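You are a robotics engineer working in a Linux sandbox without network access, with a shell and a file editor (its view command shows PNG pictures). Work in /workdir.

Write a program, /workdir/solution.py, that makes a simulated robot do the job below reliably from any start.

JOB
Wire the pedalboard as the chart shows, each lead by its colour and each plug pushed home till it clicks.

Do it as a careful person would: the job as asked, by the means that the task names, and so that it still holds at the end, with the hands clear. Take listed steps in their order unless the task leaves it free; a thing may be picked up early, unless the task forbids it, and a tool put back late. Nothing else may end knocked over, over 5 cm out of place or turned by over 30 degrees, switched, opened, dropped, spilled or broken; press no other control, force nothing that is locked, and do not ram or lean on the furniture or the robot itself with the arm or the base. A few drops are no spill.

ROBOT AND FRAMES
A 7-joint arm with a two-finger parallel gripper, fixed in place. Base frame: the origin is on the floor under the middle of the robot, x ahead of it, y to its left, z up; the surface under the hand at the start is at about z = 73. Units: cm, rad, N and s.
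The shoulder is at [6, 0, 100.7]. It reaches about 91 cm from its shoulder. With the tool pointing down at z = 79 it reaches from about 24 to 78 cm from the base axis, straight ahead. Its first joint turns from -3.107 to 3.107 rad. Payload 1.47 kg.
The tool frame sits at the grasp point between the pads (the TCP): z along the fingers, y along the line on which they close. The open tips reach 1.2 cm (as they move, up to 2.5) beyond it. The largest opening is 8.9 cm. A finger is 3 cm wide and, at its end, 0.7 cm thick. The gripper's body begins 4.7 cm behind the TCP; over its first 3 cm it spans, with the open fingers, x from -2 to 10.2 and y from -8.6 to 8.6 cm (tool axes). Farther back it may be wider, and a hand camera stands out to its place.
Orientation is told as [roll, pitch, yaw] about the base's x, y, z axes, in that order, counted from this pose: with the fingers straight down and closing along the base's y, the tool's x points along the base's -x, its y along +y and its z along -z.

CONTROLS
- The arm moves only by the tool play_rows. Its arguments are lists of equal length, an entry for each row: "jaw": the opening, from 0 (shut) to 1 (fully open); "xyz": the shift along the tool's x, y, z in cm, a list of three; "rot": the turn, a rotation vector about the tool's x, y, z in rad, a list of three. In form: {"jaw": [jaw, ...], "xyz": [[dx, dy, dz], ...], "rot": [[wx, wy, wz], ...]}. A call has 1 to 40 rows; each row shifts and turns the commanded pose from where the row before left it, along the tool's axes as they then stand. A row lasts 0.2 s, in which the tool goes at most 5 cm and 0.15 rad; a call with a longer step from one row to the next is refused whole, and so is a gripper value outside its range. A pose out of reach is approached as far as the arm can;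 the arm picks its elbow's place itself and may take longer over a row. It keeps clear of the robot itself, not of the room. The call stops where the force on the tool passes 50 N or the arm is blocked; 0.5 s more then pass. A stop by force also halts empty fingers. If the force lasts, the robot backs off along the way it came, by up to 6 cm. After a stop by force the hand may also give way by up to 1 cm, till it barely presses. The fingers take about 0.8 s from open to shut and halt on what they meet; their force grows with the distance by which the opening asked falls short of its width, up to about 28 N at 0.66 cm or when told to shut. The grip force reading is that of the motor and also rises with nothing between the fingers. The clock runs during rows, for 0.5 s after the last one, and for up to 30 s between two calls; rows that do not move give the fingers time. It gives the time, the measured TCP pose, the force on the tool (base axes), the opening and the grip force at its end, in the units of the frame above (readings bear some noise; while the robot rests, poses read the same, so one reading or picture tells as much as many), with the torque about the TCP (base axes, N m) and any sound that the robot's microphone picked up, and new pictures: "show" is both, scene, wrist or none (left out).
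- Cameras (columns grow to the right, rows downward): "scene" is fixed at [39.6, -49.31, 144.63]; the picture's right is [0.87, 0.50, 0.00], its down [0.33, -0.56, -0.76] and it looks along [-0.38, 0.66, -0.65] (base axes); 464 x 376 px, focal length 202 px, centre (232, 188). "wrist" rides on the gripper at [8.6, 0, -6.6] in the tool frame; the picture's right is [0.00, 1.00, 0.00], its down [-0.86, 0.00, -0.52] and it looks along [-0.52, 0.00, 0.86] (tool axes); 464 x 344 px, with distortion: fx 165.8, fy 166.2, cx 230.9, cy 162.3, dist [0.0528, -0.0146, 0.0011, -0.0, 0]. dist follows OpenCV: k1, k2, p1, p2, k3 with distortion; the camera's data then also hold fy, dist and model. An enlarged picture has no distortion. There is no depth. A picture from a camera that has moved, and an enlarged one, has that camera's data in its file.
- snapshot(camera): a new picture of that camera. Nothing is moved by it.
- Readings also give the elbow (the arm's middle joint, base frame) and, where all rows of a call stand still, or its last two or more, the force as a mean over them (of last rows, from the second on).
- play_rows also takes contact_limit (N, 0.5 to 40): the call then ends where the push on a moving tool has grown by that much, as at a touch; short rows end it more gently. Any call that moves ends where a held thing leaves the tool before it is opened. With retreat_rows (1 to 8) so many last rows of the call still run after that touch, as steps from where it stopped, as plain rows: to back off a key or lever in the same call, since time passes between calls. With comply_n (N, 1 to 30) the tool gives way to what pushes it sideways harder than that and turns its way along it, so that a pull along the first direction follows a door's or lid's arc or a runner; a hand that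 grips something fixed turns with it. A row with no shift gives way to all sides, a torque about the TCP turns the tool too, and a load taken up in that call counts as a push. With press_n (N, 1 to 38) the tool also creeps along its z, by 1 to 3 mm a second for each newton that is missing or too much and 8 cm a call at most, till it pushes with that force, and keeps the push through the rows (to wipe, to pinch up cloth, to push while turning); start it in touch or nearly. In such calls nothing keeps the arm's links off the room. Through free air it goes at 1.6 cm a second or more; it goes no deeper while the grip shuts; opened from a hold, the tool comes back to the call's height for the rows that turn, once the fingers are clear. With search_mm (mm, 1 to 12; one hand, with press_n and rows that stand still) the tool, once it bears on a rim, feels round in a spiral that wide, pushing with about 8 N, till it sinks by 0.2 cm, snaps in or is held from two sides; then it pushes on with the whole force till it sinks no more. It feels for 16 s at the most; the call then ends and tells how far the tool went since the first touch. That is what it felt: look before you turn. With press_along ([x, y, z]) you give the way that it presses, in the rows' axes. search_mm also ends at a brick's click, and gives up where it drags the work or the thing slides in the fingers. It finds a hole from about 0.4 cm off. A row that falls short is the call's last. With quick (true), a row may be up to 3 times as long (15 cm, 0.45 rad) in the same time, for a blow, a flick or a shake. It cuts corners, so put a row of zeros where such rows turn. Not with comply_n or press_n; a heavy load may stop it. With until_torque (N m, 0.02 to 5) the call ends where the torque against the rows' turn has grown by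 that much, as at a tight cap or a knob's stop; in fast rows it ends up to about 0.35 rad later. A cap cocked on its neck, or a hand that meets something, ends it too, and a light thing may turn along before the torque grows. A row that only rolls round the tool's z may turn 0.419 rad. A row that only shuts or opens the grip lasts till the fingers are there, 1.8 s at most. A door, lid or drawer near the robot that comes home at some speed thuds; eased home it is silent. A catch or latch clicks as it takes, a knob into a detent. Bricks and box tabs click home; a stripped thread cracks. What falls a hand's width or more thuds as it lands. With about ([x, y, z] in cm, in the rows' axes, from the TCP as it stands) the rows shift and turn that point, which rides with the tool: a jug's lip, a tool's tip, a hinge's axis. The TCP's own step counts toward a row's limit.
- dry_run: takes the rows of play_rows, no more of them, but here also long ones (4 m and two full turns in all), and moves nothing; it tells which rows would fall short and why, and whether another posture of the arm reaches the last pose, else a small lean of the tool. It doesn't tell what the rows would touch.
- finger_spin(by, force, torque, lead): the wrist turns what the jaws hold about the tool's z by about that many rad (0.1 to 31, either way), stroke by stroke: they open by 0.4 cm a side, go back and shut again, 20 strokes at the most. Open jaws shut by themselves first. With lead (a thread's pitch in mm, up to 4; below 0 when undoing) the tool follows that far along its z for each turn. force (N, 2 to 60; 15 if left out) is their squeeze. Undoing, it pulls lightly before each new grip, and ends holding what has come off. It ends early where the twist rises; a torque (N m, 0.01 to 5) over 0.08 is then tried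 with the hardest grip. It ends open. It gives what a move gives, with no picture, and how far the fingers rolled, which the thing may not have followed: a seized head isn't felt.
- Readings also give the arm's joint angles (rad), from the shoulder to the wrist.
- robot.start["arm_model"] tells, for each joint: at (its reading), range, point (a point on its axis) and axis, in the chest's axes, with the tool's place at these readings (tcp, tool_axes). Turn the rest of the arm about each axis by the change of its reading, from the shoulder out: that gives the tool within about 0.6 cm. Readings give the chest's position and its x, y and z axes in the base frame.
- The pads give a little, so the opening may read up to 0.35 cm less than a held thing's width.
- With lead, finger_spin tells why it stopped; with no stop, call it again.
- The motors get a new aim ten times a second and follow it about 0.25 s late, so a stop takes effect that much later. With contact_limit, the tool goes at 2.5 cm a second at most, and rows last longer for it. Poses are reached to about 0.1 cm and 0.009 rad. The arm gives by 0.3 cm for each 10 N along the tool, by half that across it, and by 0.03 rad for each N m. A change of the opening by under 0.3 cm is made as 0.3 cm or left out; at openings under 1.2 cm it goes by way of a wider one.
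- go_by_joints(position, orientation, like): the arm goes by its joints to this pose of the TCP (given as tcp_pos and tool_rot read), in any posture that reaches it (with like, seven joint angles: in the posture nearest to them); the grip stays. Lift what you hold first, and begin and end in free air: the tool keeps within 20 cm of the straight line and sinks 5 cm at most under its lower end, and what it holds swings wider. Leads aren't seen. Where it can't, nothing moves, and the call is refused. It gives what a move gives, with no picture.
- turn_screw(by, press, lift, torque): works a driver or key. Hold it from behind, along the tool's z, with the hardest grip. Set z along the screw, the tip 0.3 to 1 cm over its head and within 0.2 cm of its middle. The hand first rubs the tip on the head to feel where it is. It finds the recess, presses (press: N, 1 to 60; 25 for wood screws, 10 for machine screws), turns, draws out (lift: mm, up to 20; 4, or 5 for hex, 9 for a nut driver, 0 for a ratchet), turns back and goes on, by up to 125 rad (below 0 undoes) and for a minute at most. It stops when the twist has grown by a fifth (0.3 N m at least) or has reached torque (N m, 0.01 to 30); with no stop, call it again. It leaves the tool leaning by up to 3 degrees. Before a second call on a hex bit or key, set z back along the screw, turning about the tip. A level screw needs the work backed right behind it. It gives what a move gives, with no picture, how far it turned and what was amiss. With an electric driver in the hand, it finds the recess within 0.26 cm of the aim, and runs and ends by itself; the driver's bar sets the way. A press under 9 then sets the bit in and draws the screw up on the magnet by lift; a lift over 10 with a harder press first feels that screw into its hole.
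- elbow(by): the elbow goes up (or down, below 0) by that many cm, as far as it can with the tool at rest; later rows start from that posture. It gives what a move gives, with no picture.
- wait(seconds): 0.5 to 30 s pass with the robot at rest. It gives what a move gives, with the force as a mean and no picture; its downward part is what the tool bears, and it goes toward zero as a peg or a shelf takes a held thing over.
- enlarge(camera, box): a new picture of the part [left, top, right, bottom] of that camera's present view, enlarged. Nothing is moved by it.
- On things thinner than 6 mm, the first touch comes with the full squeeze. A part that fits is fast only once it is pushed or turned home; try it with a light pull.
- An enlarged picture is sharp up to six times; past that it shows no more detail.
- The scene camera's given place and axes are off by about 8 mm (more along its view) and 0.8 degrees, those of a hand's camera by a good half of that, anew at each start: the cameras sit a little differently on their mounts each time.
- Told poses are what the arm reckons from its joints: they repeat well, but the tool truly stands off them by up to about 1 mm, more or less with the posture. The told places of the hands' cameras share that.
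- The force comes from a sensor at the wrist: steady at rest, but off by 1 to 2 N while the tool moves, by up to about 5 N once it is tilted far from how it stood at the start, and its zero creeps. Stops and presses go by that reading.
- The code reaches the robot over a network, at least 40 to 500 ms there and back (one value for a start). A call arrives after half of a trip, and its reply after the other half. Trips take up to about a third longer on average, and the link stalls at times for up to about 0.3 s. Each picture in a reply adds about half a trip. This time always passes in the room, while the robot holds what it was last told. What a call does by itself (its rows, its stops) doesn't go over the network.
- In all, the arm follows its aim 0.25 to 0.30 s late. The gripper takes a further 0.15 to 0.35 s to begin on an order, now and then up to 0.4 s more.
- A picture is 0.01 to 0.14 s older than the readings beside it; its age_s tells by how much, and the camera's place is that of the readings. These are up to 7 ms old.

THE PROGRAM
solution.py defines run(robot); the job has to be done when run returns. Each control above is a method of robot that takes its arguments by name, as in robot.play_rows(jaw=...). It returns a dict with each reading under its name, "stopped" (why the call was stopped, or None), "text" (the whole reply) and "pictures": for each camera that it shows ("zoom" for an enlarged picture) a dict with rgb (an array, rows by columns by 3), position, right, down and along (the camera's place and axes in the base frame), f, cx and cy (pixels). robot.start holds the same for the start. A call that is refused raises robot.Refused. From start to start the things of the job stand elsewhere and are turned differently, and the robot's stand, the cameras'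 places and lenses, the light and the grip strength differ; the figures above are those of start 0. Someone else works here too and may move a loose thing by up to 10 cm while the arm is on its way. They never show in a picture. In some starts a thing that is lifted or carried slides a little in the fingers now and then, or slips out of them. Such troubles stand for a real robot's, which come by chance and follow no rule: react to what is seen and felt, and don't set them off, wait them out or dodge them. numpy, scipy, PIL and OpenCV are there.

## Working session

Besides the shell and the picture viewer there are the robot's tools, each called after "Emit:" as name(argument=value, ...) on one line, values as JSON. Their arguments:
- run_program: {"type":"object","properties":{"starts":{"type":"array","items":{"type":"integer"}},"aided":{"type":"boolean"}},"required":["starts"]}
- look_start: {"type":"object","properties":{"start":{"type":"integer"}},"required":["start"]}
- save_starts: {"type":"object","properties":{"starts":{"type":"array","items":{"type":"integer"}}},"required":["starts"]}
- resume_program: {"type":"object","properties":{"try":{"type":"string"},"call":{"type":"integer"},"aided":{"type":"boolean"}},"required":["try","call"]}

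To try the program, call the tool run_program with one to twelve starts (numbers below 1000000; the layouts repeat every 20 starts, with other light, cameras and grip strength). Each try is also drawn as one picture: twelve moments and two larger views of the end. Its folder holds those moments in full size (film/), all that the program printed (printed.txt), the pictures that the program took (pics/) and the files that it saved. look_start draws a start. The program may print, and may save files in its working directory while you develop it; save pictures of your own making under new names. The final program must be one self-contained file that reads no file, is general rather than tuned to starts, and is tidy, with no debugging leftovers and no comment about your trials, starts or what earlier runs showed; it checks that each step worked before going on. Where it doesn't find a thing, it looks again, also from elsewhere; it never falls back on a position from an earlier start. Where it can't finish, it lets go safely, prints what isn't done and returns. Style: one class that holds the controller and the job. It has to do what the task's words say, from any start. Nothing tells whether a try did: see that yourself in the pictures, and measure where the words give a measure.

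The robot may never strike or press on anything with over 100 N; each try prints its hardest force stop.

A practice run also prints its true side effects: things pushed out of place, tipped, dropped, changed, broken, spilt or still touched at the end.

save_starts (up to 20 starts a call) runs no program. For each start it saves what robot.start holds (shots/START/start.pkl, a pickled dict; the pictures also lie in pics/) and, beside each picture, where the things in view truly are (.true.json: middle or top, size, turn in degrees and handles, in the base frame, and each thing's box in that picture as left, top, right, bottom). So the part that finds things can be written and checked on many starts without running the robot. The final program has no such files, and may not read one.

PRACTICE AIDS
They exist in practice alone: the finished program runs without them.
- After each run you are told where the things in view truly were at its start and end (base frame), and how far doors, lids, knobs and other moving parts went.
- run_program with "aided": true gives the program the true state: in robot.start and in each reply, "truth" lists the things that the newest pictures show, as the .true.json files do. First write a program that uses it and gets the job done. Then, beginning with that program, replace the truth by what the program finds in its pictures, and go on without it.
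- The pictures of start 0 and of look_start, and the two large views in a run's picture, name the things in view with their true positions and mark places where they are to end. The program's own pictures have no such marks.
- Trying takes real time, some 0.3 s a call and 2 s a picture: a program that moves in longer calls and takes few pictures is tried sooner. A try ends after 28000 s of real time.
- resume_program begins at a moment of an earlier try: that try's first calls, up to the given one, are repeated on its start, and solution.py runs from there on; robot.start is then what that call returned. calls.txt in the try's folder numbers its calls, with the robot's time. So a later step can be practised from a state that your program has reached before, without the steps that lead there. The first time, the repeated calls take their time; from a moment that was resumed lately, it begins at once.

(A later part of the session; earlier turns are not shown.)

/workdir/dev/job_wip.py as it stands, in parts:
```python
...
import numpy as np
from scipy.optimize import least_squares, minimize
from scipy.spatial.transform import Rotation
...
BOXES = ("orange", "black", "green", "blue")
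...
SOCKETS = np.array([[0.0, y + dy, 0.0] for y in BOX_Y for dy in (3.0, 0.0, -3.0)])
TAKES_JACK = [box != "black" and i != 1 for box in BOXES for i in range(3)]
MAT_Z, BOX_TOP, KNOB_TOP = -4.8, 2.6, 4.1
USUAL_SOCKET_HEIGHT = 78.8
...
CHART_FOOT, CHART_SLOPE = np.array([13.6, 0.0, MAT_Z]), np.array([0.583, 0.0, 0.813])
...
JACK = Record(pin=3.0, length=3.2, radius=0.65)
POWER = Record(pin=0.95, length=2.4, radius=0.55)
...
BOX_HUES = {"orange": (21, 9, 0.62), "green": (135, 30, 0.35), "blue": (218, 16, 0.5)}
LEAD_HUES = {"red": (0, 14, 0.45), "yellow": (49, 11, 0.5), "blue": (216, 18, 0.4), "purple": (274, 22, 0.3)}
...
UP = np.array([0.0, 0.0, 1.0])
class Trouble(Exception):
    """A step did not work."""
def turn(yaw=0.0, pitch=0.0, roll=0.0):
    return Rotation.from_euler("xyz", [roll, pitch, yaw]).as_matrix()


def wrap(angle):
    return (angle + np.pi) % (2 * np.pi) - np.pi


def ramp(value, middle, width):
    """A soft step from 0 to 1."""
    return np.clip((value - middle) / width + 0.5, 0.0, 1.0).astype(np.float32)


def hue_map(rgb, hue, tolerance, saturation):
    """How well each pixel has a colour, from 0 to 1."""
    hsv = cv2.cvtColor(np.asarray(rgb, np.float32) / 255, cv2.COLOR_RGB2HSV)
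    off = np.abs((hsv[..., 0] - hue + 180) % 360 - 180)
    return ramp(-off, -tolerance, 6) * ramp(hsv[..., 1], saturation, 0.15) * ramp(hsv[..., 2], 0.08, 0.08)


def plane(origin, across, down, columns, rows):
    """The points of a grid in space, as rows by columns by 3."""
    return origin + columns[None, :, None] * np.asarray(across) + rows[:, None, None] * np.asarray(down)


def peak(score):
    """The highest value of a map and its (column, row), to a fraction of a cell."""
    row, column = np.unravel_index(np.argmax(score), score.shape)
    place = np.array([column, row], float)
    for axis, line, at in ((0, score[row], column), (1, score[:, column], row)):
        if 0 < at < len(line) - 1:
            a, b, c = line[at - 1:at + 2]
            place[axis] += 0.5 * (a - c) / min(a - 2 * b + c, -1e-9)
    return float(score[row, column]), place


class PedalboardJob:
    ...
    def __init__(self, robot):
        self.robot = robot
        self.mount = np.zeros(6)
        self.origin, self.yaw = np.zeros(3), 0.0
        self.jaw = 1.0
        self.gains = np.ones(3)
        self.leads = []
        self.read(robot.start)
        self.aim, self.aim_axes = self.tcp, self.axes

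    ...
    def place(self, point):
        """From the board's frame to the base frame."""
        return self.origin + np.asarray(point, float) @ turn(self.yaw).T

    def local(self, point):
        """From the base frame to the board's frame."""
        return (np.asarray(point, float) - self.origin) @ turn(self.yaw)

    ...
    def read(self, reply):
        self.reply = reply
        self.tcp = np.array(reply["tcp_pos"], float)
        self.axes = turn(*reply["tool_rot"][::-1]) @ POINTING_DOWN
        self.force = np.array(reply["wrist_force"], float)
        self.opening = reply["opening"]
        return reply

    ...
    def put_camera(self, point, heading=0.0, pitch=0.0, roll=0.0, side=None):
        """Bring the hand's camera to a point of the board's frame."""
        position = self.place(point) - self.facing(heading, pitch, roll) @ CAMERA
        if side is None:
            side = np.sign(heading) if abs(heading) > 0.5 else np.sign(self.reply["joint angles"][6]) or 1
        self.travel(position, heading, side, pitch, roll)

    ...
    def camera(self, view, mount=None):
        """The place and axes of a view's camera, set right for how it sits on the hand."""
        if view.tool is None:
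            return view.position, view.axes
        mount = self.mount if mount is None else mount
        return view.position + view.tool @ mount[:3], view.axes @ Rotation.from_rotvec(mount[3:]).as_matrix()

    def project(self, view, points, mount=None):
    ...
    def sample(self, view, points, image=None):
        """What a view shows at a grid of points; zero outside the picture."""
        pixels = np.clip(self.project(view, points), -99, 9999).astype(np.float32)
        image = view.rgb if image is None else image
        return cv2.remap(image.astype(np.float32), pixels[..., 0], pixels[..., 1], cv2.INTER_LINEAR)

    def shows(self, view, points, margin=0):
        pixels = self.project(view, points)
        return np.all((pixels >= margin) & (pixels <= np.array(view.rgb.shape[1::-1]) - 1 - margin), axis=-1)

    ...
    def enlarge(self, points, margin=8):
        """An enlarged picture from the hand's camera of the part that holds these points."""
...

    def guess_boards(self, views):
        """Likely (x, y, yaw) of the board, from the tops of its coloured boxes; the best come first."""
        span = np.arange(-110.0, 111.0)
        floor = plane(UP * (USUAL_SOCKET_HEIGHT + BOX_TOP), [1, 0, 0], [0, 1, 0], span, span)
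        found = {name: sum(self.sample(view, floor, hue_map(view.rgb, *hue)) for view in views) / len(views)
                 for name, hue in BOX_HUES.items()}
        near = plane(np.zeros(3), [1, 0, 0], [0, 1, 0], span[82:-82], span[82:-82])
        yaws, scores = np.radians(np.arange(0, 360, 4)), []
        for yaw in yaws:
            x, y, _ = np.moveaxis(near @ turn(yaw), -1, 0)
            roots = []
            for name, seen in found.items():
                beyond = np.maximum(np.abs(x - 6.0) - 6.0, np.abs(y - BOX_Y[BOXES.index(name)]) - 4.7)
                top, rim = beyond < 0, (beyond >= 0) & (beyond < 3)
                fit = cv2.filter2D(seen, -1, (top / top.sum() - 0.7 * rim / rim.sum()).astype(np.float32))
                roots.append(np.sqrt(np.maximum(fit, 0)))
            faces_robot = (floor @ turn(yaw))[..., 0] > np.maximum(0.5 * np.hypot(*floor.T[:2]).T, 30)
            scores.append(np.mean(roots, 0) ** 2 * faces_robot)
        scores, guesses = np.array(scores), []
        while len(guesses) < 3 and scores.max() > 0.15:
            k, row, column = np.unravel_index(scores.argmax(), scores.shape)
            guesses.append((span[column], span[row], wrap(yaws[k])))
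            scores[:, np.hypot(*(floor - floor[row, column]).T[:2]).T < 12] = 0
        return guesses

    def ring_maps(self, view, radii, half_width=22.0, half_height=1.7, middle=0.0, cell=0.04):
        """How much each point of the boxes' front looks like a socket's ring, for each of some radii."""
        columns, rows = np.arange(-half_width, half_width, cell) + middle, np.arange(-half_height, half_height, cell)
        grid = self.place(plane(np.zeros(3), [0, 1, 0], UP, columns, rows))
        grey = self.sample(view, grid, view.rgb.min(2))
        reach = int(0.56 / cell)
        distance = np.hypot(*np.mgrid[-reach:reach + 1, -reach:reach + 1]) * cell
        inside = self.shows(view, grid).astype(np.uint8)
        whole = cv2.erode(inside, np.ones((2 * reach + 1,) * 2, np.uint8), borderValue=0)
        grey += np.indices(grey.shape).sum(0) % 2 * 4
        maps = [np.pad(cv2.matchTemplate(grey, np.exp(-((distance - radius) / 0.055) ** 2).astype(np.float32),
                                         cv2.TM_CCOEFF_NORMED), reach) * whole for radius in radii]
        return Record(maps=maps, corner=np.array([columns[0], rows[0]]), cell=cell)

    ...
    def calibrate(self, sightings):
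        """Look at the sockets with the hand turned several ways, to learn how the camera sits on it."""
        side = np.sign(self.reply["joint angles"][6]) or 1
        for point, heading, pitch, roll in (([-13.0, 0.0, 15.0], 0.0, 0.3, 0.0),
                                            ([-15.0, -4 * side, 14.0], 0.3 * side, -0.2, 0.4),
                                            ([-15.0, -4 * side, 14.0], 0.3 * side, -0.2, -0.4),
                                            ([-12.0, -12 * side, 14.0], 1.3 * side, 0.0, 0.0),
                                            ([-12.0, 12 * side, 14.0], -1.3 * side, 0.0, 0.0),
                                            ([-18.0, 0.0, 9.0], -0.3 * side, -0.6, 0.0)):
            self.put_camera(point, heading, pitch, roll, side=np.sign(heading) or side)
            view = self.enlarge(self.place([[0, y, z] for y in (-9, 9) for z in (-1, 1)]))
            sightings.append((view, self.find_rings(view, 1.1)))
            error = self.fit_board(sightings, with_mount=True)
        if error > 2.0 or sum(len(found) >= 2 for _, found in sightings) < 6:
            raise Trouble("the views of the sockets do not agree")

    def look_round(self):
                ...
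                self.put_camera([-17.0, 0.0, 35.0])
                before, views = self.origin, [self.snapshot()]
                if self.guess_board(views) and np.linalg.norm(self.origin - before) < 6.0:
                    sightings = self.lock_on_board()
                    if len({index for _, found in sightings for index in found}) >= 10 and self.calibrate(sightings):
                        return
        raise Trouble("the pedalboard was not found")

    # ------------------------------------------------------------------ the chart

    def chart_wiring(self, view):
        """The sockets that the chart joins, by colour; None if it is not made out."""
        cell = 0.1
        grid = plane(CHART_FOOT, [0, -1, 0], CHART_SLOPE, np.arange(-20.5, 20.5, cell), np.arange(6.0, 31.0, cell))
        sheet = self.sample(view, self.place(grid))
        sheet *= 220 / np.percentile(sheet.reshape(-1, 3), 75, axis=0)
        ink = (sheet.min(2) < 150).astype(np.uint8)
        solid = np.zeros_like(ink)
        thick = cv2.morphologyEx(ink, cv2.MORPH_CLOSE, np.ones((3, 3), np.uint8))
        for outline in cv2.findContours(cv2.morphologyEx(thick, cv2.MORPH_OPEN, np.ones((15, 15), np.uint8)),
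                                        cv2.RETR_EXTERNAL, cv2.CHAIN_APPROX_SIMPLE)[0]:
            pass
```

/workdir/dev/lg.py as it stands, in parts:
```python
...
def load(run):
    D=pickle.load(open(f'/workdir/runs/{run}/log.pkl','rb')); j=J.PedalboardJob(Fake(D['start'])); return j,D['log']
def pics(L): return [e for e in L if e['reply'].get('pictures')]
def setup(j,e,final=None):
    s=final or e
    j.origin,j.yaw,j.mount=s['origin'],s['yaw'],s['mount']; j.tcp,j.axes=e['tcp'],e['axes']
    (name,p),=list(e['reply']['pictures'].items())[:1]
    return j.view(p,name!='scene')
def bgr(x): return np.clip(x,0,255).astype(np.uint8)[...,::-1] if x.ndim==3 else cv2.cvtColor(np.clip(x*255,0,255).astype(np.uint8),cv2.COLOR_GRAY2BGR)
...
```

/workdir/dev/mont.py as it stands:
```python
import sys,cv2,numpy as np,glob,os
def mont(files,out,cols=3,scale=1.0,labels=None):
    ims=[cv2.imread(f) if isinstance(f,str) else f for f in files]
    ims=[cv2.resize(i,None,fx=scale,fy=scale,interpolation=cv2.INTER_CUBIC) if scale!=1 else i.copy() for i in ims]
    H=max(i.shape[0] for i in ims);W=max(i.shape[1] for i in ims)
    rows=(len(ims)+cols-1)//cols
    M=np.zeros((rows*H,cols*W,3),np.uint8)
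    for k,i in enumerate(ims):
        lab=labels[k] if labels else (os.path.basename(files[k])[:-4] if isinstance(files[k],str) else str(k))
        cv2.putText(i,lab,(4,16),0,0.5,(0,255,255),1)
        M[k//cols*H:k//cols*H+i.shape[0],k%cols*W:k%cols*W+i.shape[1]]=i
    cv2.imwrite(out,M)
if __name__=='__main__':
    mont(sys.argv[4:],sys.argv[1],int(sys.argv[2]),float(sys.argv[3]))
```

View /workdir/dev/a.png

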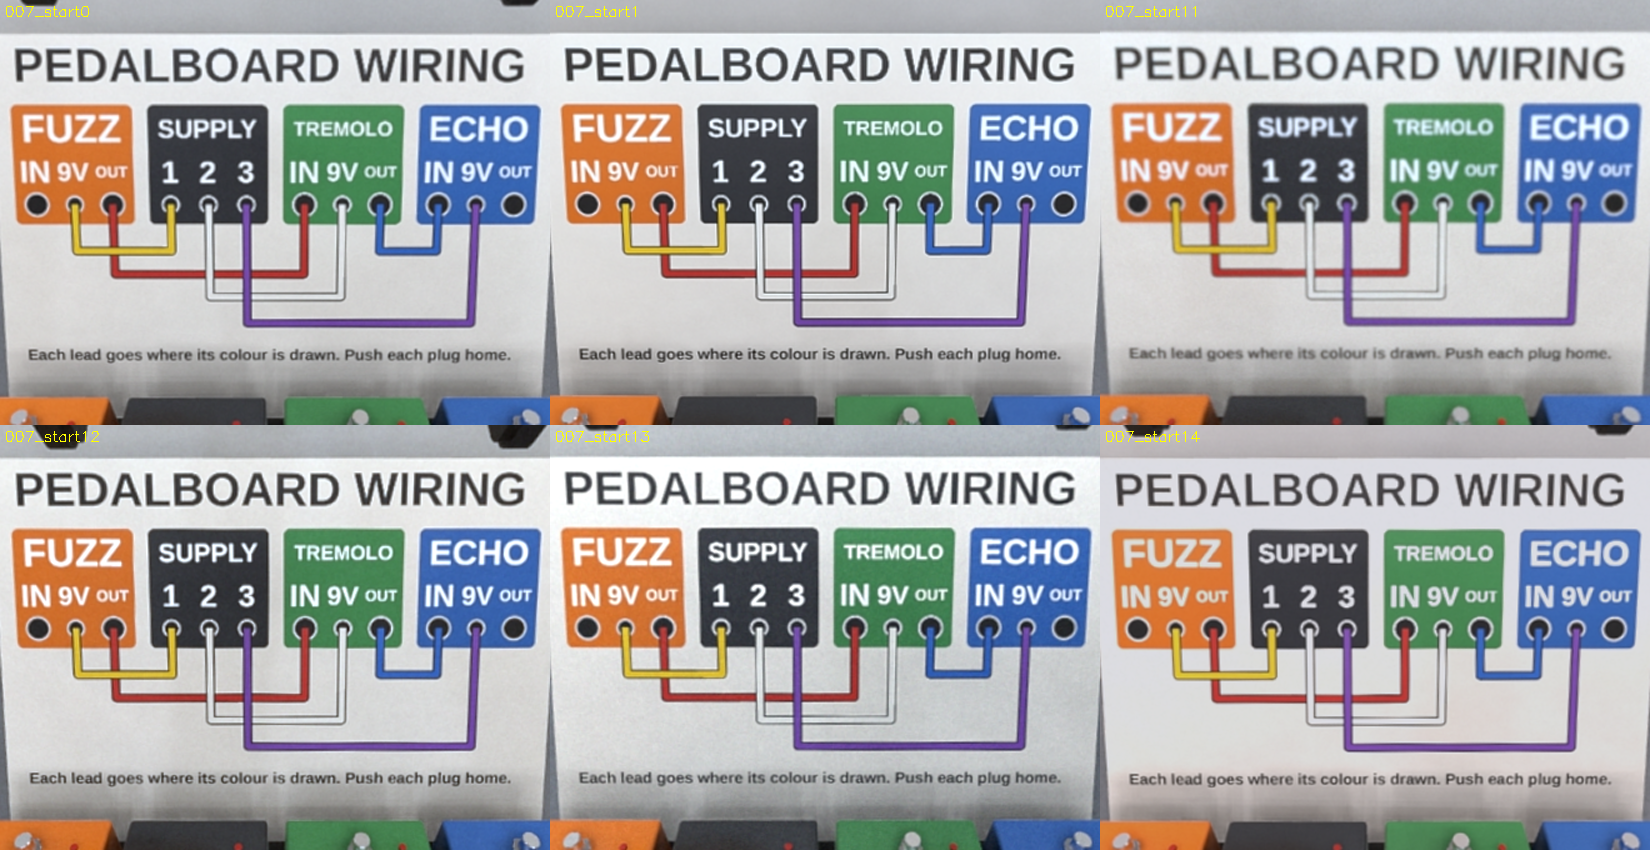

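```bash
cd /workdir/dev; python3 - <<'E'
s=open('job_wip.py').read()
s=s[:s.index("    # ------------------------------------------------------------------ the chart")]
old=s[s.index("    def guess_boards(self, views):"):s.index("        span = np.arange(-110.0, 111.0)")]
s=s.replace(old,'''    def guess_board(self, views):
        """Take a rough pose of the board from the tops of its coloured boxes; tells whether they were seen."""
''')
old=s[s.index("        scores, guesses = np.array(scores), []"):s.index("    def ring_maps(")]
s=s.replace(old,'''        k, row, column = np.unravel_index(np.argmax(scores), np.shape(scores))
        self.origin, self.yaw = np.array([span[column], span[row], USUAL_SOCKET_HEIGHT]), wrap(yaws[k])
        return scores[k][row, column] > 0.15

''')
s=s.replace('''        if error > 2.0 or sum(len(found) >= 2 for _, found in sightings) < 6:
            raise Trouble("the views of the sockets do not agree")
''','''        return error < 2.0 and sum(len(found) >= 2 for _, found in sightings) >= 6
''')
s=s.replace('''def peak(score):''','''def heading_of(vector):
    return np.arctan2(vector[1], vector[0])


def peak(score):''')
s+='''    # ------------------------------------------------------------------ the chart

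    def chart_wiring(self, view):
        """The sockets that the chart joins, by colour; None if it is not made out."""
        grid = plane(CHART_FOOT, [0, -1, 0], CHART_SLOPE, np.arange(-23.0, 23.0, 0.1), np.arange(6.0, 30.0, 0.1))
        sheet = self.sample(view, self.place(grid))
        sheet *= 220 / np.percentile(sheet.reshape(-1, 3), 80, axis=0)
        ink = {colour: hue_map(sheet, *hue) for colour, hue in LEAD_HUES.items()}
        wiring = {}
        for number, box in enumerate(BOXES):
            block = hue_map(sheet, *BOX_HUES[box]) if box in BOX_HUES else ramp(-sheet.max(2), -95, 30)
            score, at = peak(cv2.blur(block, (96, 94), borderType=cv2.BORDER_CONSTANT))
            column, row = np.round(at).astype(int)
            if score < 0.4 or row < 60 or not 40 < column < sheet.shape[1] - 40:
                return None
            for i in range(3):
                stub = np.s_[row - 58:row - 53, column + 29 * i - 38:column + 29 * i - 19]
                widths = {colour: seen[stub].mean(0).sum() for colour, seen in ink.items()}
                colour, shade = max(widths, key=widths.get), sheet[stub].mean((0, 2))
                if widths[colour] > 2.0:
                    wiring.setdefault(colour, []).append(3 * number + i)
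                elif shade.min() < 0.87 * shade.max():
                    wiring.setdefault("white", []).append(3 * number + i)
        in_pairs = all(len(ends) == 2 and TAKES_JACK[ends[0]] == TAKES_JACK[ends[1]] for ends in wiring.values())
        return wiring if wiring and in_pairs else None

    def read_chart(self):
        corners = [CHART_FOOT + [0, y, 0] + up * CHART_SLOPE for y in (-23, 23) for up in (3, 31)]
        for point, pitch in (([-5, 0, 33], -0.55), ([-2, 3, 35], -0.45), ([-8, -3, 30], -0.6)):
            self.put_camera(point, pitch=pitch)
            wiring = self.chart_wiring(self.enlarge(self.place(corners)))
            if wiring:
                self.leads = [Record(colour=colour, kind=JACK if TAKES_JACK[ends[0]] else POWER, free=ends,
                                     plugged=[], loose=[]) for colour, ends in wiring.items()]
                return
        raise Trouble("the chart could not be read")

    # ------------------------------------------------------------------ finding plugs

    def paint(self, view):
        """Give a view a map for each lead's colour and one for black, with the mat taken as grey."""
        mat = self.place(plane(UP * MAT_Z, [1, 0, 0], [0, 1, 0], np.arange(-19.0, -1.0, 0.5), np.arange(-40.0, 40.0, 0.5)))
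        seen = self.sample(view, mat)[self.shows(view, mat)]
        if len(seen) > 50:
            brightness = seen.sum(1)
            self.grey = np.median(seen[brightness > np.percentile(brightness, 40)], 0)
        rgb = view.rgb * (120 / self.grey).astype(np.float32)
        eye, axes = self.camera(view)
        per_cm = view.focal[0] * -axes[2, 2] / (eye[2] - self.origin[2] - MAT_Z)
        small = cv2.resize(rgb.max(2), None, fx=4 / per_cm, fy=4 / per_cm, interpolation=cv2.INTER_AREA)
        ground = cv2.medianBlur(np.clip(small, 0, 255).astype(np.uint8), 17)
        ground = np.clip(cv2.resize(ground, rgb.shape[1::-1]), 70, 170).astype(np.float32)
        view.maps = {colour: hue_map(rgb, *hue) for colour, hue in LEAD_HUES.items()}
        view.maps["white"] = ramp(rgb.min(2) / ground, 1.2, 0.3) * ramp(rgb.min(2) / (rgb.max(2) + 1), 0.72, 0.1)
        view.maps["black"] = ramp(-rgb.max(2) / ground, -0.55, 0.3)
        return view

    def spot_plugs(self, view, lead, middle, reach):
        """The loose plugs of a lead that a view shows near a point, taken as lying on the mat; the best come first."""
        kind, cell = lead.kind, 0.1
        xs = np.arange(max(middle[0] - reach, -25.0), min(middle[0] + reach, 12.0), cell)
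        ys = np.arange(middle[1] - reach, middle[1] + reach, cell)
        grid = plane(UP * (MAT_Z + kind.radius), [1, 0, 0], [0, 1, 0], xs, ys)
        colour, black = (self.sample(view, self.place(grid), view.maps[name]) for name in (lead.colour, "black"))
        near = plane(np.zeros(3), [1, 0, 0], [0, 1, 0], *[np.arange(-32, 33) * cell] * 2)
        headings, scores, end = np.radians(np.arange(0, 360, 10)), [], kind.length / 2
        for heading in headings:
            along, across, _ = np.moveaxis(near @ turn(heading), -1, 0)

            def zone(first, last, inner, outer):
                inside = (along > first) & (along < last) & (np.abs(across) >= inner) & (np.abs(across) < outer)
                return (inside / inside.sum()).astype(np.float32)

            boot = zone(-end - 0.7, -end - 0.25, 0, 0.22)
            shape = (zone(0.15 - end, end - 0.15, 0, kind.radius - 0.1) + 0.15 * zone(-end - 1.6, -end - 1.0, 0, 0.15)
                     - 0.6 * zone(-end, end, kind.radius + 0.2, kind.radius + 0.5)
                     - 0.2 * zone(end + 0.3, end + 0.8, 0, kind.radius) - 0.3 * boot)
            scores.append(cv2.filter2D(colour, -1, shape) + 0.3 * cv2.filter2D(black, -1, boot))
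        best, which = np.max(scores, 0), np.argmax(scores, 0)
        best[(grid[..., 0] > -0.5) & (np.abs(grid[..., 1]) < 22.5)] = 0
        eye, plugs = self.local(self.camera(view)[0]), []
        for socket in lead.plugged:
            seated = SOCKETS[socket] - [end, 0, 0]
            behind = eye + (seated - eye) * (eye[2] - grid[0, 0, 2]) / (eye[2] - seated[2])
            best[np.linalg.norm(grid - behind, axis=-1) < 1.8] = 0
        while len(plugs) < len(lead.free) and best.max() > 0.8:
            at = np.unravel_index(best.argmax(), best.shape)
            plugs.append(Record(lead=lead, centre=grid[at], heading=wrap(headings[which[at]]), pitch=0.0, score=best[at]))
            best[np.linalg.norm(grid - grid[at], axis=-1) < 1.3] = 0
        return plugs

    def outline_match(self, view, kind, colour, centre, axis):
        """How well the outline of a plug's body in this pose (base frame) lies on an edge of its colour."""
        sight = centre - self.camera(view)[0]
        side = np.cross(axis, sight)
        side /= np.linalg.norm(side)
        top = np.cross(axis, side) * -np.sign(axis @ sight) * np.sign(np.cross(axis, side) @ sight)
        angles, along = np.linspace(-1.2, 1.2, 8)[:, None], np.linspace(-0.42, 0.42, 9)[:, None] * kind.length
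        rim = kind.length / 2 * axis + (kind.radius - 0.06) * (np.sin(angles) * side + np.cos(angles) * top)
        flank = along * axis + kind.radius * side
        points = np.concatenate([rim, -rim, flank, -flank])
        outward = np.concatenate([np.tile(way, (len(part), 1)) for way, part in
                                  ((axis, rim), (-axis, rim), (side, flank), (-side, flank))])
        steps = np.array([-0.22, -0.13, -0.05, 0.05, 0.13, 0.22])
        pixels = self.project(view, centre + points + steps[:, None, None] * outward)
        seen = map_coordinates(view.maps[colour], [pixels[..., 1], pixels[..., 0]], order=1)
        return seen[:3].mean() - seen[3:].mean()

    def fit_plug(self, plug, views, flat):
        """Fit a plug's pose to some views; if flat, as lying on the mat. Gives the fitted plug with its score."""
        kind = plug.lead.kind

        def posed(x):
            z, pitch = (MAT_Z + kind.radius, 0.0) if flat else x[3:]
            return Record(lead=plug.lead, centre=np.array([x[0], x[1], z]), heading=wrap(x[2]), pitch=pitch)

        def misfit(x):
            trial = posed(x)
            centre, axis = self.place(trial.centre), turn(self.yaw + trial.heading, trial.pitch)[:, 0]
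            return -np.mean([self.outline_match(view, kind, plug.lead.colour, centre, axis) for view in views])

        x = np.array([*plug.centre[:2], plug.heading, plug.centre[2], plug.pitch])[:3 if flat else 5]
        for size in (1.0, 0.4):
            simplex = np.vstack([x, x + size * np.diag([0.2, 0.2, 0.12, 0.25, 0.15][:len(x)])])
            fit = minimize(misfit, x, method="Nelder-Mead", options=dict(initial_simplex=simplex, xatol=3e-3, fatol=1e-3))
            x = fit.x
        fitted = posed(x)
        fitted.score = -fit.fun
        return fitted

    def look_down(self, eye, middle, reach):
        """A painted view of the mat around a point, with the camera at another."""
        self.put_camera(eye)
        corners = [[x, middle[1] + y, MAT_Z] for x in (max(middle[0] - reach, -23), middle[0] + min(reach, 12))
                   for y in (-reach, reach)]
        return self.paint(self.enlarge(self.place(corners), margin=0))

    def survey(self, leads, eye_x=-16.0):
        """Look over the whole mat and note where the loose plugs of these leads lie."""
        found = {lead.colour: [] for lead in leads}
        for y in (-26.0, 0.0, 26.0) if self.local(self.tcp)[1] < 0 else (26.0, 0.0, -26.0):
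            view = self.look_down([eye_x, y, 21.0], [-10.0, y], 18.0)
            for lead in leads:
                found[lead.colour] += self.spot_plugs(view, lead, [-8.0, y], 19.0)
        for lead in leads:
            lead.loose = []
            for plug in sorted(found[lead.colour], key=lambda plug: -plug.score):
                if len(lead.loose) < len(lead.free) and all(apart(plug, other) > 1.5 for other in lead.loose):
                    lead.loose.append(plug)
'''
s=s.replace("from scipy.optimize import","from scipy.ndimage import map_coordinates\nfrom scipy.optimize import")
s=s.replace("        self.gains = np.ones(3)\n","        self.grey = np.full(3, 120.0)\n")
s=s.replace('''def peak(score):''','''def apart(plug, other):
    return np.linalg.norm(plug.centre[:2] - other.centre[:2])


def peak(score):''')
open('job.py','w').write(s)
E
rm job_wip.py
cat > t5.py <<'E'
from lg import *
import glob,os,time
np.set_printoptions(precision=2,suppress=True,linewidth=200)
runs=sorted(os.path.basename(r) for r in glob.glob('/workdir/runs/007_*') if '18' not in r)
ims=[]
for r in runs:
    j,L=load(r); P=pics(L)
    v=setup(j,[e for e in P if e['note'].get('tag')=='chart'][0])
    w=j.chart_wiring(v); print(r,w)
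    leads=[J.Record(colour=c,kind=J.JACK if J.TAKES_JACK[e[0]] else J.POWER,free=e,plugged=[],loose=[]) for c,e in w.items()]
    E=[e for e in P if e['note'].get('tag')=='over']
    out=[]
    for e,y in zip(E,(18,-18)):
        v=j.paint(setup(j,e))
        if len(ims)<12: ims+=[bgr(v.maps['white']),bgr(v.maps['black'])]
        for l in leads:
            t=time.time()
            for p in j.spot_plugs(v,l,[-8,y],22):
                f=j.fit_plug(p,[v],True)
                T=[j.local(t['centre']) for t in e['reply']['truth'] if t['name'].startswith(l.colour) and 'plug' in t['name']] if e['reply'].get('truth') else []
                mid=f.centre+J.turn(f.heading)[:,0]*(l.kind.pin-0.8)/2
                d=min([mid-t for t in T],key=np.linalg.norm) if T else mid
                out.append(f"{l.colour[0]} {p.score:.2f} {f.score:.2f} h{f.heading:.2f} {d[:2]}")
    print('   ',' | '.join(out))
mont(ims,'a.png',4,0.8)
E
python3 t5.py
```

```text
007_start0 {'yellow': [1, 3], 'red': [2, 6], 'white': [4, 7], 'purple': [5, 10], 'blue': [8, 9]}
    y 1.43 0.75 h-1.58 [-0.04  0.04] | y 1.40 0.75 h-1.57 [-0.   -0.02] | r 1.40 0.76 h-1.58 [-0.03  0.09] | r 1.40 0.72 h-1.57 [-0.08 -0.  ] | w 1.39 0.86 h1.58 [-0.03  0.06] | w 1.39 0.86 h1.58 [-0.04  0.08] | p 1.44 0.76 h1.58 [-0.01 -0.15] | p 1.43 0.76 h1.58 [-0.04 -0.11] | b 1.40 0.74 h1.55 [ 0.02 -0.16] | b 1.39 0.72 h1.58 [-0.03 -0.14]
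007_start1 {'yellow': [1, 3], 'red': [2, 6], 'white': [4, 7], 'purple': [5, 10], 'blue': [8, 9]}
    y 1.43 0.73 h-1.57 [-0.1  -0.08] | y 1.40 0.71 h-1.57 [-0.08 -0.  ] | r 1.40 0.76 h-1.57 [-0.17 -0.  ] | r 1.39 0.76 h-1.57 [-0.08 -0.03] | w 1.40 0.85 h1.57 [-0.13  0.06] | w 1.39 0.83 h1.58 [-0.09  0.06] | p 1.43 0.77 h1.59 [-0.1   0.07] | p 1.42 0.77 h1.57 [-0.14  0.05] | b 1.39 0.70 h1.59 [-0.16 -0.01] | b 1.39 0.76 h1.57 [-0.1   0.01]
007_start11 {'yellow': [1, 3], 'red': [2, 6], 'white': [4, 7], 'purple': [5, 10], 'blue': [8, 9]}
    y 1.40 0.73 h-1.57 [ 0.01 -0.08] | y 1.38 0.69 h-1.58 [-0.01 -0.1 ] | r 1.38 0.74 h-1.57 [-0.03 -0.01] | r 1.36 0.70 h-1.58 [ 0.01 -0.08] | w 1.40 0.86 h1.57 [0.01 0.02] | w 1.39 0.85 h1.57 [0.03 0.03] | p 1.39 0.70 h1.57 [ 0.02 -0.05] | p 1.38 0.72 h1.59 [-0.03 -0.11] | b 1.39 0.71 h1.58 [ 0.03 -0.11] | b 1.38 0.68 h1.59 [-0.   -0.12]
007_start12 {'yellow': [1, 3], 'red': [2, 6], 'white': [4, 7], 'purple': [5, 10], 'blue': [8, 9]}
    y 1.42 0.78 h-1.58 [-0.   -0.11] | y 1.41 0.74 h-1.57 [ 0.03 -0.01] | r 1.40 0.74 h-1.55 [ 0.04 -0.09] | r 1.39 0.73 h-1.59 [ 0.04 -0.  ] | w 1.38 0.83 h1.58 [-0.01  0.  ] | w 1.35 0.84 h1.58 [ 0.02 -0.01] | p 1.41 0.78 h1.57 [ 0.03 -0.08] | p 1.39 0.76 h1.58 [-0.01 -0.09] | b 1.40 0.73 h1.58 [-0.01 -0.13] | b 1.39 0.73 h1.57 [ 0.04 -0.13]
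007_start13 {'yellow': [1, 3], 'red': [2, 6], 'white': [4, 7], 'purple': [5, 10], 'blue': [8, 9]}
    y 1.41 0.69 h-1.60 [ 0.16 -0.07] | y 1.41 0.73 h-1.59 [ 0.19 -0.06] | r 1.40 0.70 h-1.59 [ 0.17 -0.04] | r 1.39 0.70 h-1.59 [ 0.14 -0.04] | w 1.38 0.81 h1.56 [0.1 0. ] | w 1.38 0.84 h1.58 [0.16 0.09] | p 1.42 0.75 h1.56 [ 0.07 -0.02] | p 1.41 0.76 h1.57 [0.11 0.02] | b 1.39 0.73 h1.56 [ 0.13 -0.04] | b 1.37 0.75 h1.57 [ 0.08 -0.1 ]
007_start14 {'yellow': [1, 3], 'red': [2, 6], 'white': [4, 7], 'purple': [5, 10], 'blue': [8, 9]}
    y 0.99 0.67 h-1.58 [-0.15  0.02] | y 0.97 0.69 h-1.58 [-0.15 -0.05] | r 1.39 0.77 h-1.58 [-0.14 -0.05] | r 1.38 0.73 h-1.58 [-0.16 -0.05] | w 1.38 0.83 h1.57 [-0.12 -0.01] | w 1.37 0.81 h1.58 [-0.12 -0.02] | p 1.43 0.74 h1.56 [-0.07 -0.11] | p 1.42 0.76 h1.57 [-0.09 -0.1 ] | b 1.40 0.72 h1.58 [-0.11 -0.13] | b 1.40 0.70 h1.59 [-0.13 -0.1 ]
007_start15 {'yellow': [1, 3], 'red': [2, 6], 'white': [4, 7], 'purple': [5, 10], 'blue': [8, 9]}
    y 1.44 0.77 h-1.57 [ 0.06 -0.01] | y 1.43 0.75 h-1.58 [ 0.1  -0.07] | r 1.39 0.77 h-1.55 [ 0.09 -0.01] | r 1.38 0.72 h-1.59 [ 0.01 -0.01] | w 1.37 0.87 h1.56 [0.07 0.  ] | w 1.37 0.86 h1.57 [ 0.12 -0.01] | p 1.43 0.75 h1.57 [ 0.07 -0.02] | p 1.42 0.76 h1.58 [ 0.   -0.08] | b 1.39 0.78 h1.56 [ 0.03 -0.03] | b 1.38 0.73 h1.57 [ 0.04 -0.09]
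007_start2 {'yellow': [1, 3], 'red': [2, 6], 'white': [4, 7], 'purple': [5, 10], 'blue': [8, 9]}
    y 1.42 0.74 h-1.58 [-0.15 -0.11] | y 1.41 0.72 h-1.57 [-0.11 -0.13] | r 1.40 0.79 h-1.57 [-0.16 -0.09] | r 1.39 0.76 h-1.57 [-0.14 -0.13] | w 1.38 0.85 h1.57 [-0.13  0.02] | w 1.36 0.82 h1.57 [-0.07 -0.02] | p 1.43 0.77 h1.58 [-0.06 -0.05] | p 1.42 0.75 h1.57 [-0.12 -0.05] | b 1.41 0.75 h1.57 [-0.12 -0.13] | b 1.40 0.76 h1.57 [-0.14 -0.1 ]
007_start5 {'yellow': [1, 3], 'red': [2, 6], 'white': [4, 7], 'purple': [5, 10], 'blue': [8, 9]}
    y 1.35 0.67 h-1.57 [-0.2   0.05] | y 1.27 0.71 h-1.57 [-0.16  0.04] | r 1.39 0.77 h-1.57 [-0.14  0.03] | r 1.39 0.66 h-1.59 [-0.19  0.03] | w 1.40 0.82 h1.57 [-0.11  0.04] | w 1.39 0.84 h1.57 [-0.07  0.03] | p 1.44 0.77 h1.57 [-0.04 -0.06] | p 1.43 0.78 h1.58 [-0.06 -0.08] | b 1.41 0.71 h1.57 [-0.02 -0.11] | b 1.40 0.72 h1.58 [-0.07 -0.12]
007_start7 {'yellow': [1, 3], 'red': [2, 6], 'white': [4, 7], 'purple': [5, 10], 'blue': [8, 9]}
    y 1.09 0.69 h-1.56 [-0.13  0.  ] | y 1.02 0.69 h-1.56 [-0.1   0.01] | r 1.39 0.74 h-1.57 [-0.09 -0.07] | r 1.38 0.69 h-1.57 [-0.11 -0.03] | w 1.38 0.84 h1.57 [-0.11  0.04] | w 1.37 0.86 h1.57 [-0.16 -0.02] | p 1.42 0.74 h1.58 [-0.1  -0.04] | p 1.42 0.74 h1.57 [-0.14 -0.08] | b 1.40 0.72 h1.56 [-0.07 -0.07] | b 1.40 0.74 h1.58 [-0.15 -0.14]
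007_start9 {'yellow': [1, 3], 'red': [2, 6], 'white': [4, 7], 'purple': [5, 10], 'blue': [8, 9]}
    y 1.43 0.75 h-1.58 [-0.13  0.04] | y 1.41 0.70 h-1.56 [-0.09  0.  ] | r 1.41 0.73 h-1.57 [-0.11  0.05] | r 1.41 0.74 h-1.58 [-0.15  0.06] | w 1.38 0.85 h1.57 [-0.05  0.09] | w 1.37 0.83 h1.57 [-0.02  0.06] | p 1.42 0.72 h1.57 [-0.06  0.06] | p 1.41 0.75 h1.57 [-0.09 -0.04] | b 1.41 0.73 h1.59 [-0.13  0.04] | b 1.39 0.76 h1.57 [-0.02 -0.  ]
```

View /workdir/dev/a.png

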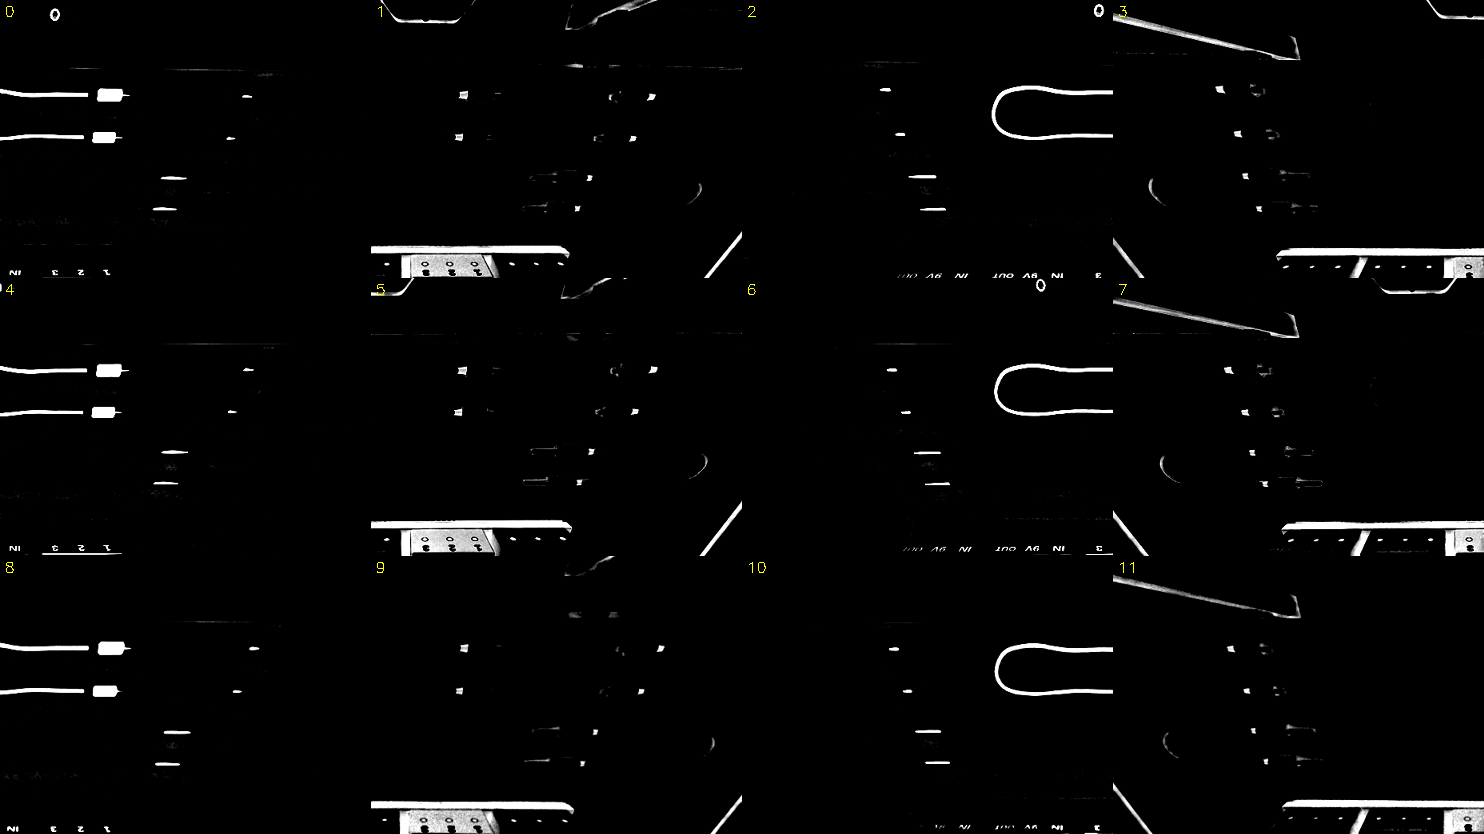

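```bash
cd /workdir/dev; cat > t6.py <<'E'
from lg import *
import glob,os,time
np.set_printoptions(precision=2,suppress=True,linewidth=200)
runs=sorted(os.path.basename(r) for r in glob.glob('/workdir/runs/007_*') if '18' not in r)
for r in runs:
    j,L=load(r); P=pics(L)
    E=[e for e in P if e['note'].get('tag')=='over']
    out=[]
    for e,pts in zip(E,({'y':(-13.5,22.7,.3),'r':(-9.3,19.1,.3),'wood':(-20.1,15,0),'floor':(-23,15,0)},{'b':(-9.3,-20.1,.3),'p':(-13.5,-19.7,.3)})):
        v=j.paint(setup(j,e))
        for k,(x,y,w) in pts.items():
            g=J.plane(np.array([x,y,-4.25]),[1,0,0],[0,1,0],np.linspace(-w,w,7),np.linspace(-.8,.8,7))
            c=j.sample(v,j.place(g))*(120/j.grey).astype(np.float32)
            h=cv2.cvtColor(c/255,cv2.COLOR_RGB2HSV).reshape(-1,3); h[:,0]=(h[:,0]+30)%360-30
            lo,hi=np.percentile(h,[5,95],axis=0)
            out.append(f"{k} {lo[0]:.0f}..{hi[0]:.0f} s{lo[1]:.2f}")
    print(r[4:],j.grey.round(),' | '.join(out))
E
python3 t6.py
```

```text
start0 [121. 119. 122.] y 48..52 s0.63 | r 3..3 s0.63 | wood 29..32 s0.36 | floor 29..32 s0.60 | b 216..218 s0.54 | p 273..274 s0.43
start1 [142. 141. 147.] y 51..56 s0.57 | r 3..3 s0.62 | wood 30..32 s0.38 | floor 29..31 s0.61 | b 216..218 s0.52 | p 273..274 s0.41
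start11 [134. 126. 124.] y 50..58 s0.63 | r 3..3 s0.66 | wood 29..32 s0.37 | floor 29..32 s0.63 | b 217..219 s0.55 | p 273..275 s0.41
start12 [119. 110. 107.] y 48..50 s0.71 | r 2..3 s0.65 | wood 28..33 s0.33 | floor 30..33 s0.34 | b 217..219 s0.53 | p 272..275 s0.41
start13 [111. 117. 130.] y 48..56 s0.66 | r 2..3 s0.63 | wood 30..31 s0.33 | floor 29..32 s0.61 | b 216..217 s0.67 | p 272..275 s0.50
start14 [150. 148. 154.] y 54..61 s0.57 | r 3..3 s0.61 | wood 29..31 s0.38 | floor 29..32 s0.59 | b 216..217 s0.55 | p 273..274 s0.42
start15 [114. 115. 127.] y 47..48 s0.73 | r 2..3 s0.65 | wood 28..31 s0.37 | floor 30..32 s0.63 | b 217..218 s0.52 | p 273..276 s0.40
start2 [131. 130. 134.] y 49..52 s0.61 | r 2..4 s0.62 | wood 28..31 s0.37 | floor 30..32 s0.32 | b 217..218 s0.59 | p 273..275 s0.45
start5 [120. 112. 112.] y 49..59 s0.60 | r 3..3 s0.62 | wood 30..31 s0.38 | floor 29..32 s0.62 | b 217..218 s0.68 | p 271..273 s0.51
start7 [132. 125. 127.] y 52..63 s0.59 | r 3..3 s0.61 | wood 30..31 s0.37 | floor 28..31 s0.35 | b 216..217 s0.56 | p 273..274 s0.42
start9 [141. 142. 147.] y 50..53 s0.63 | r 3..3 s0.64 | wood 29..32 s0.36 | floor 28..32 s0.36 | b 216..218 s0.54 | p 273..275 s0.41
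```

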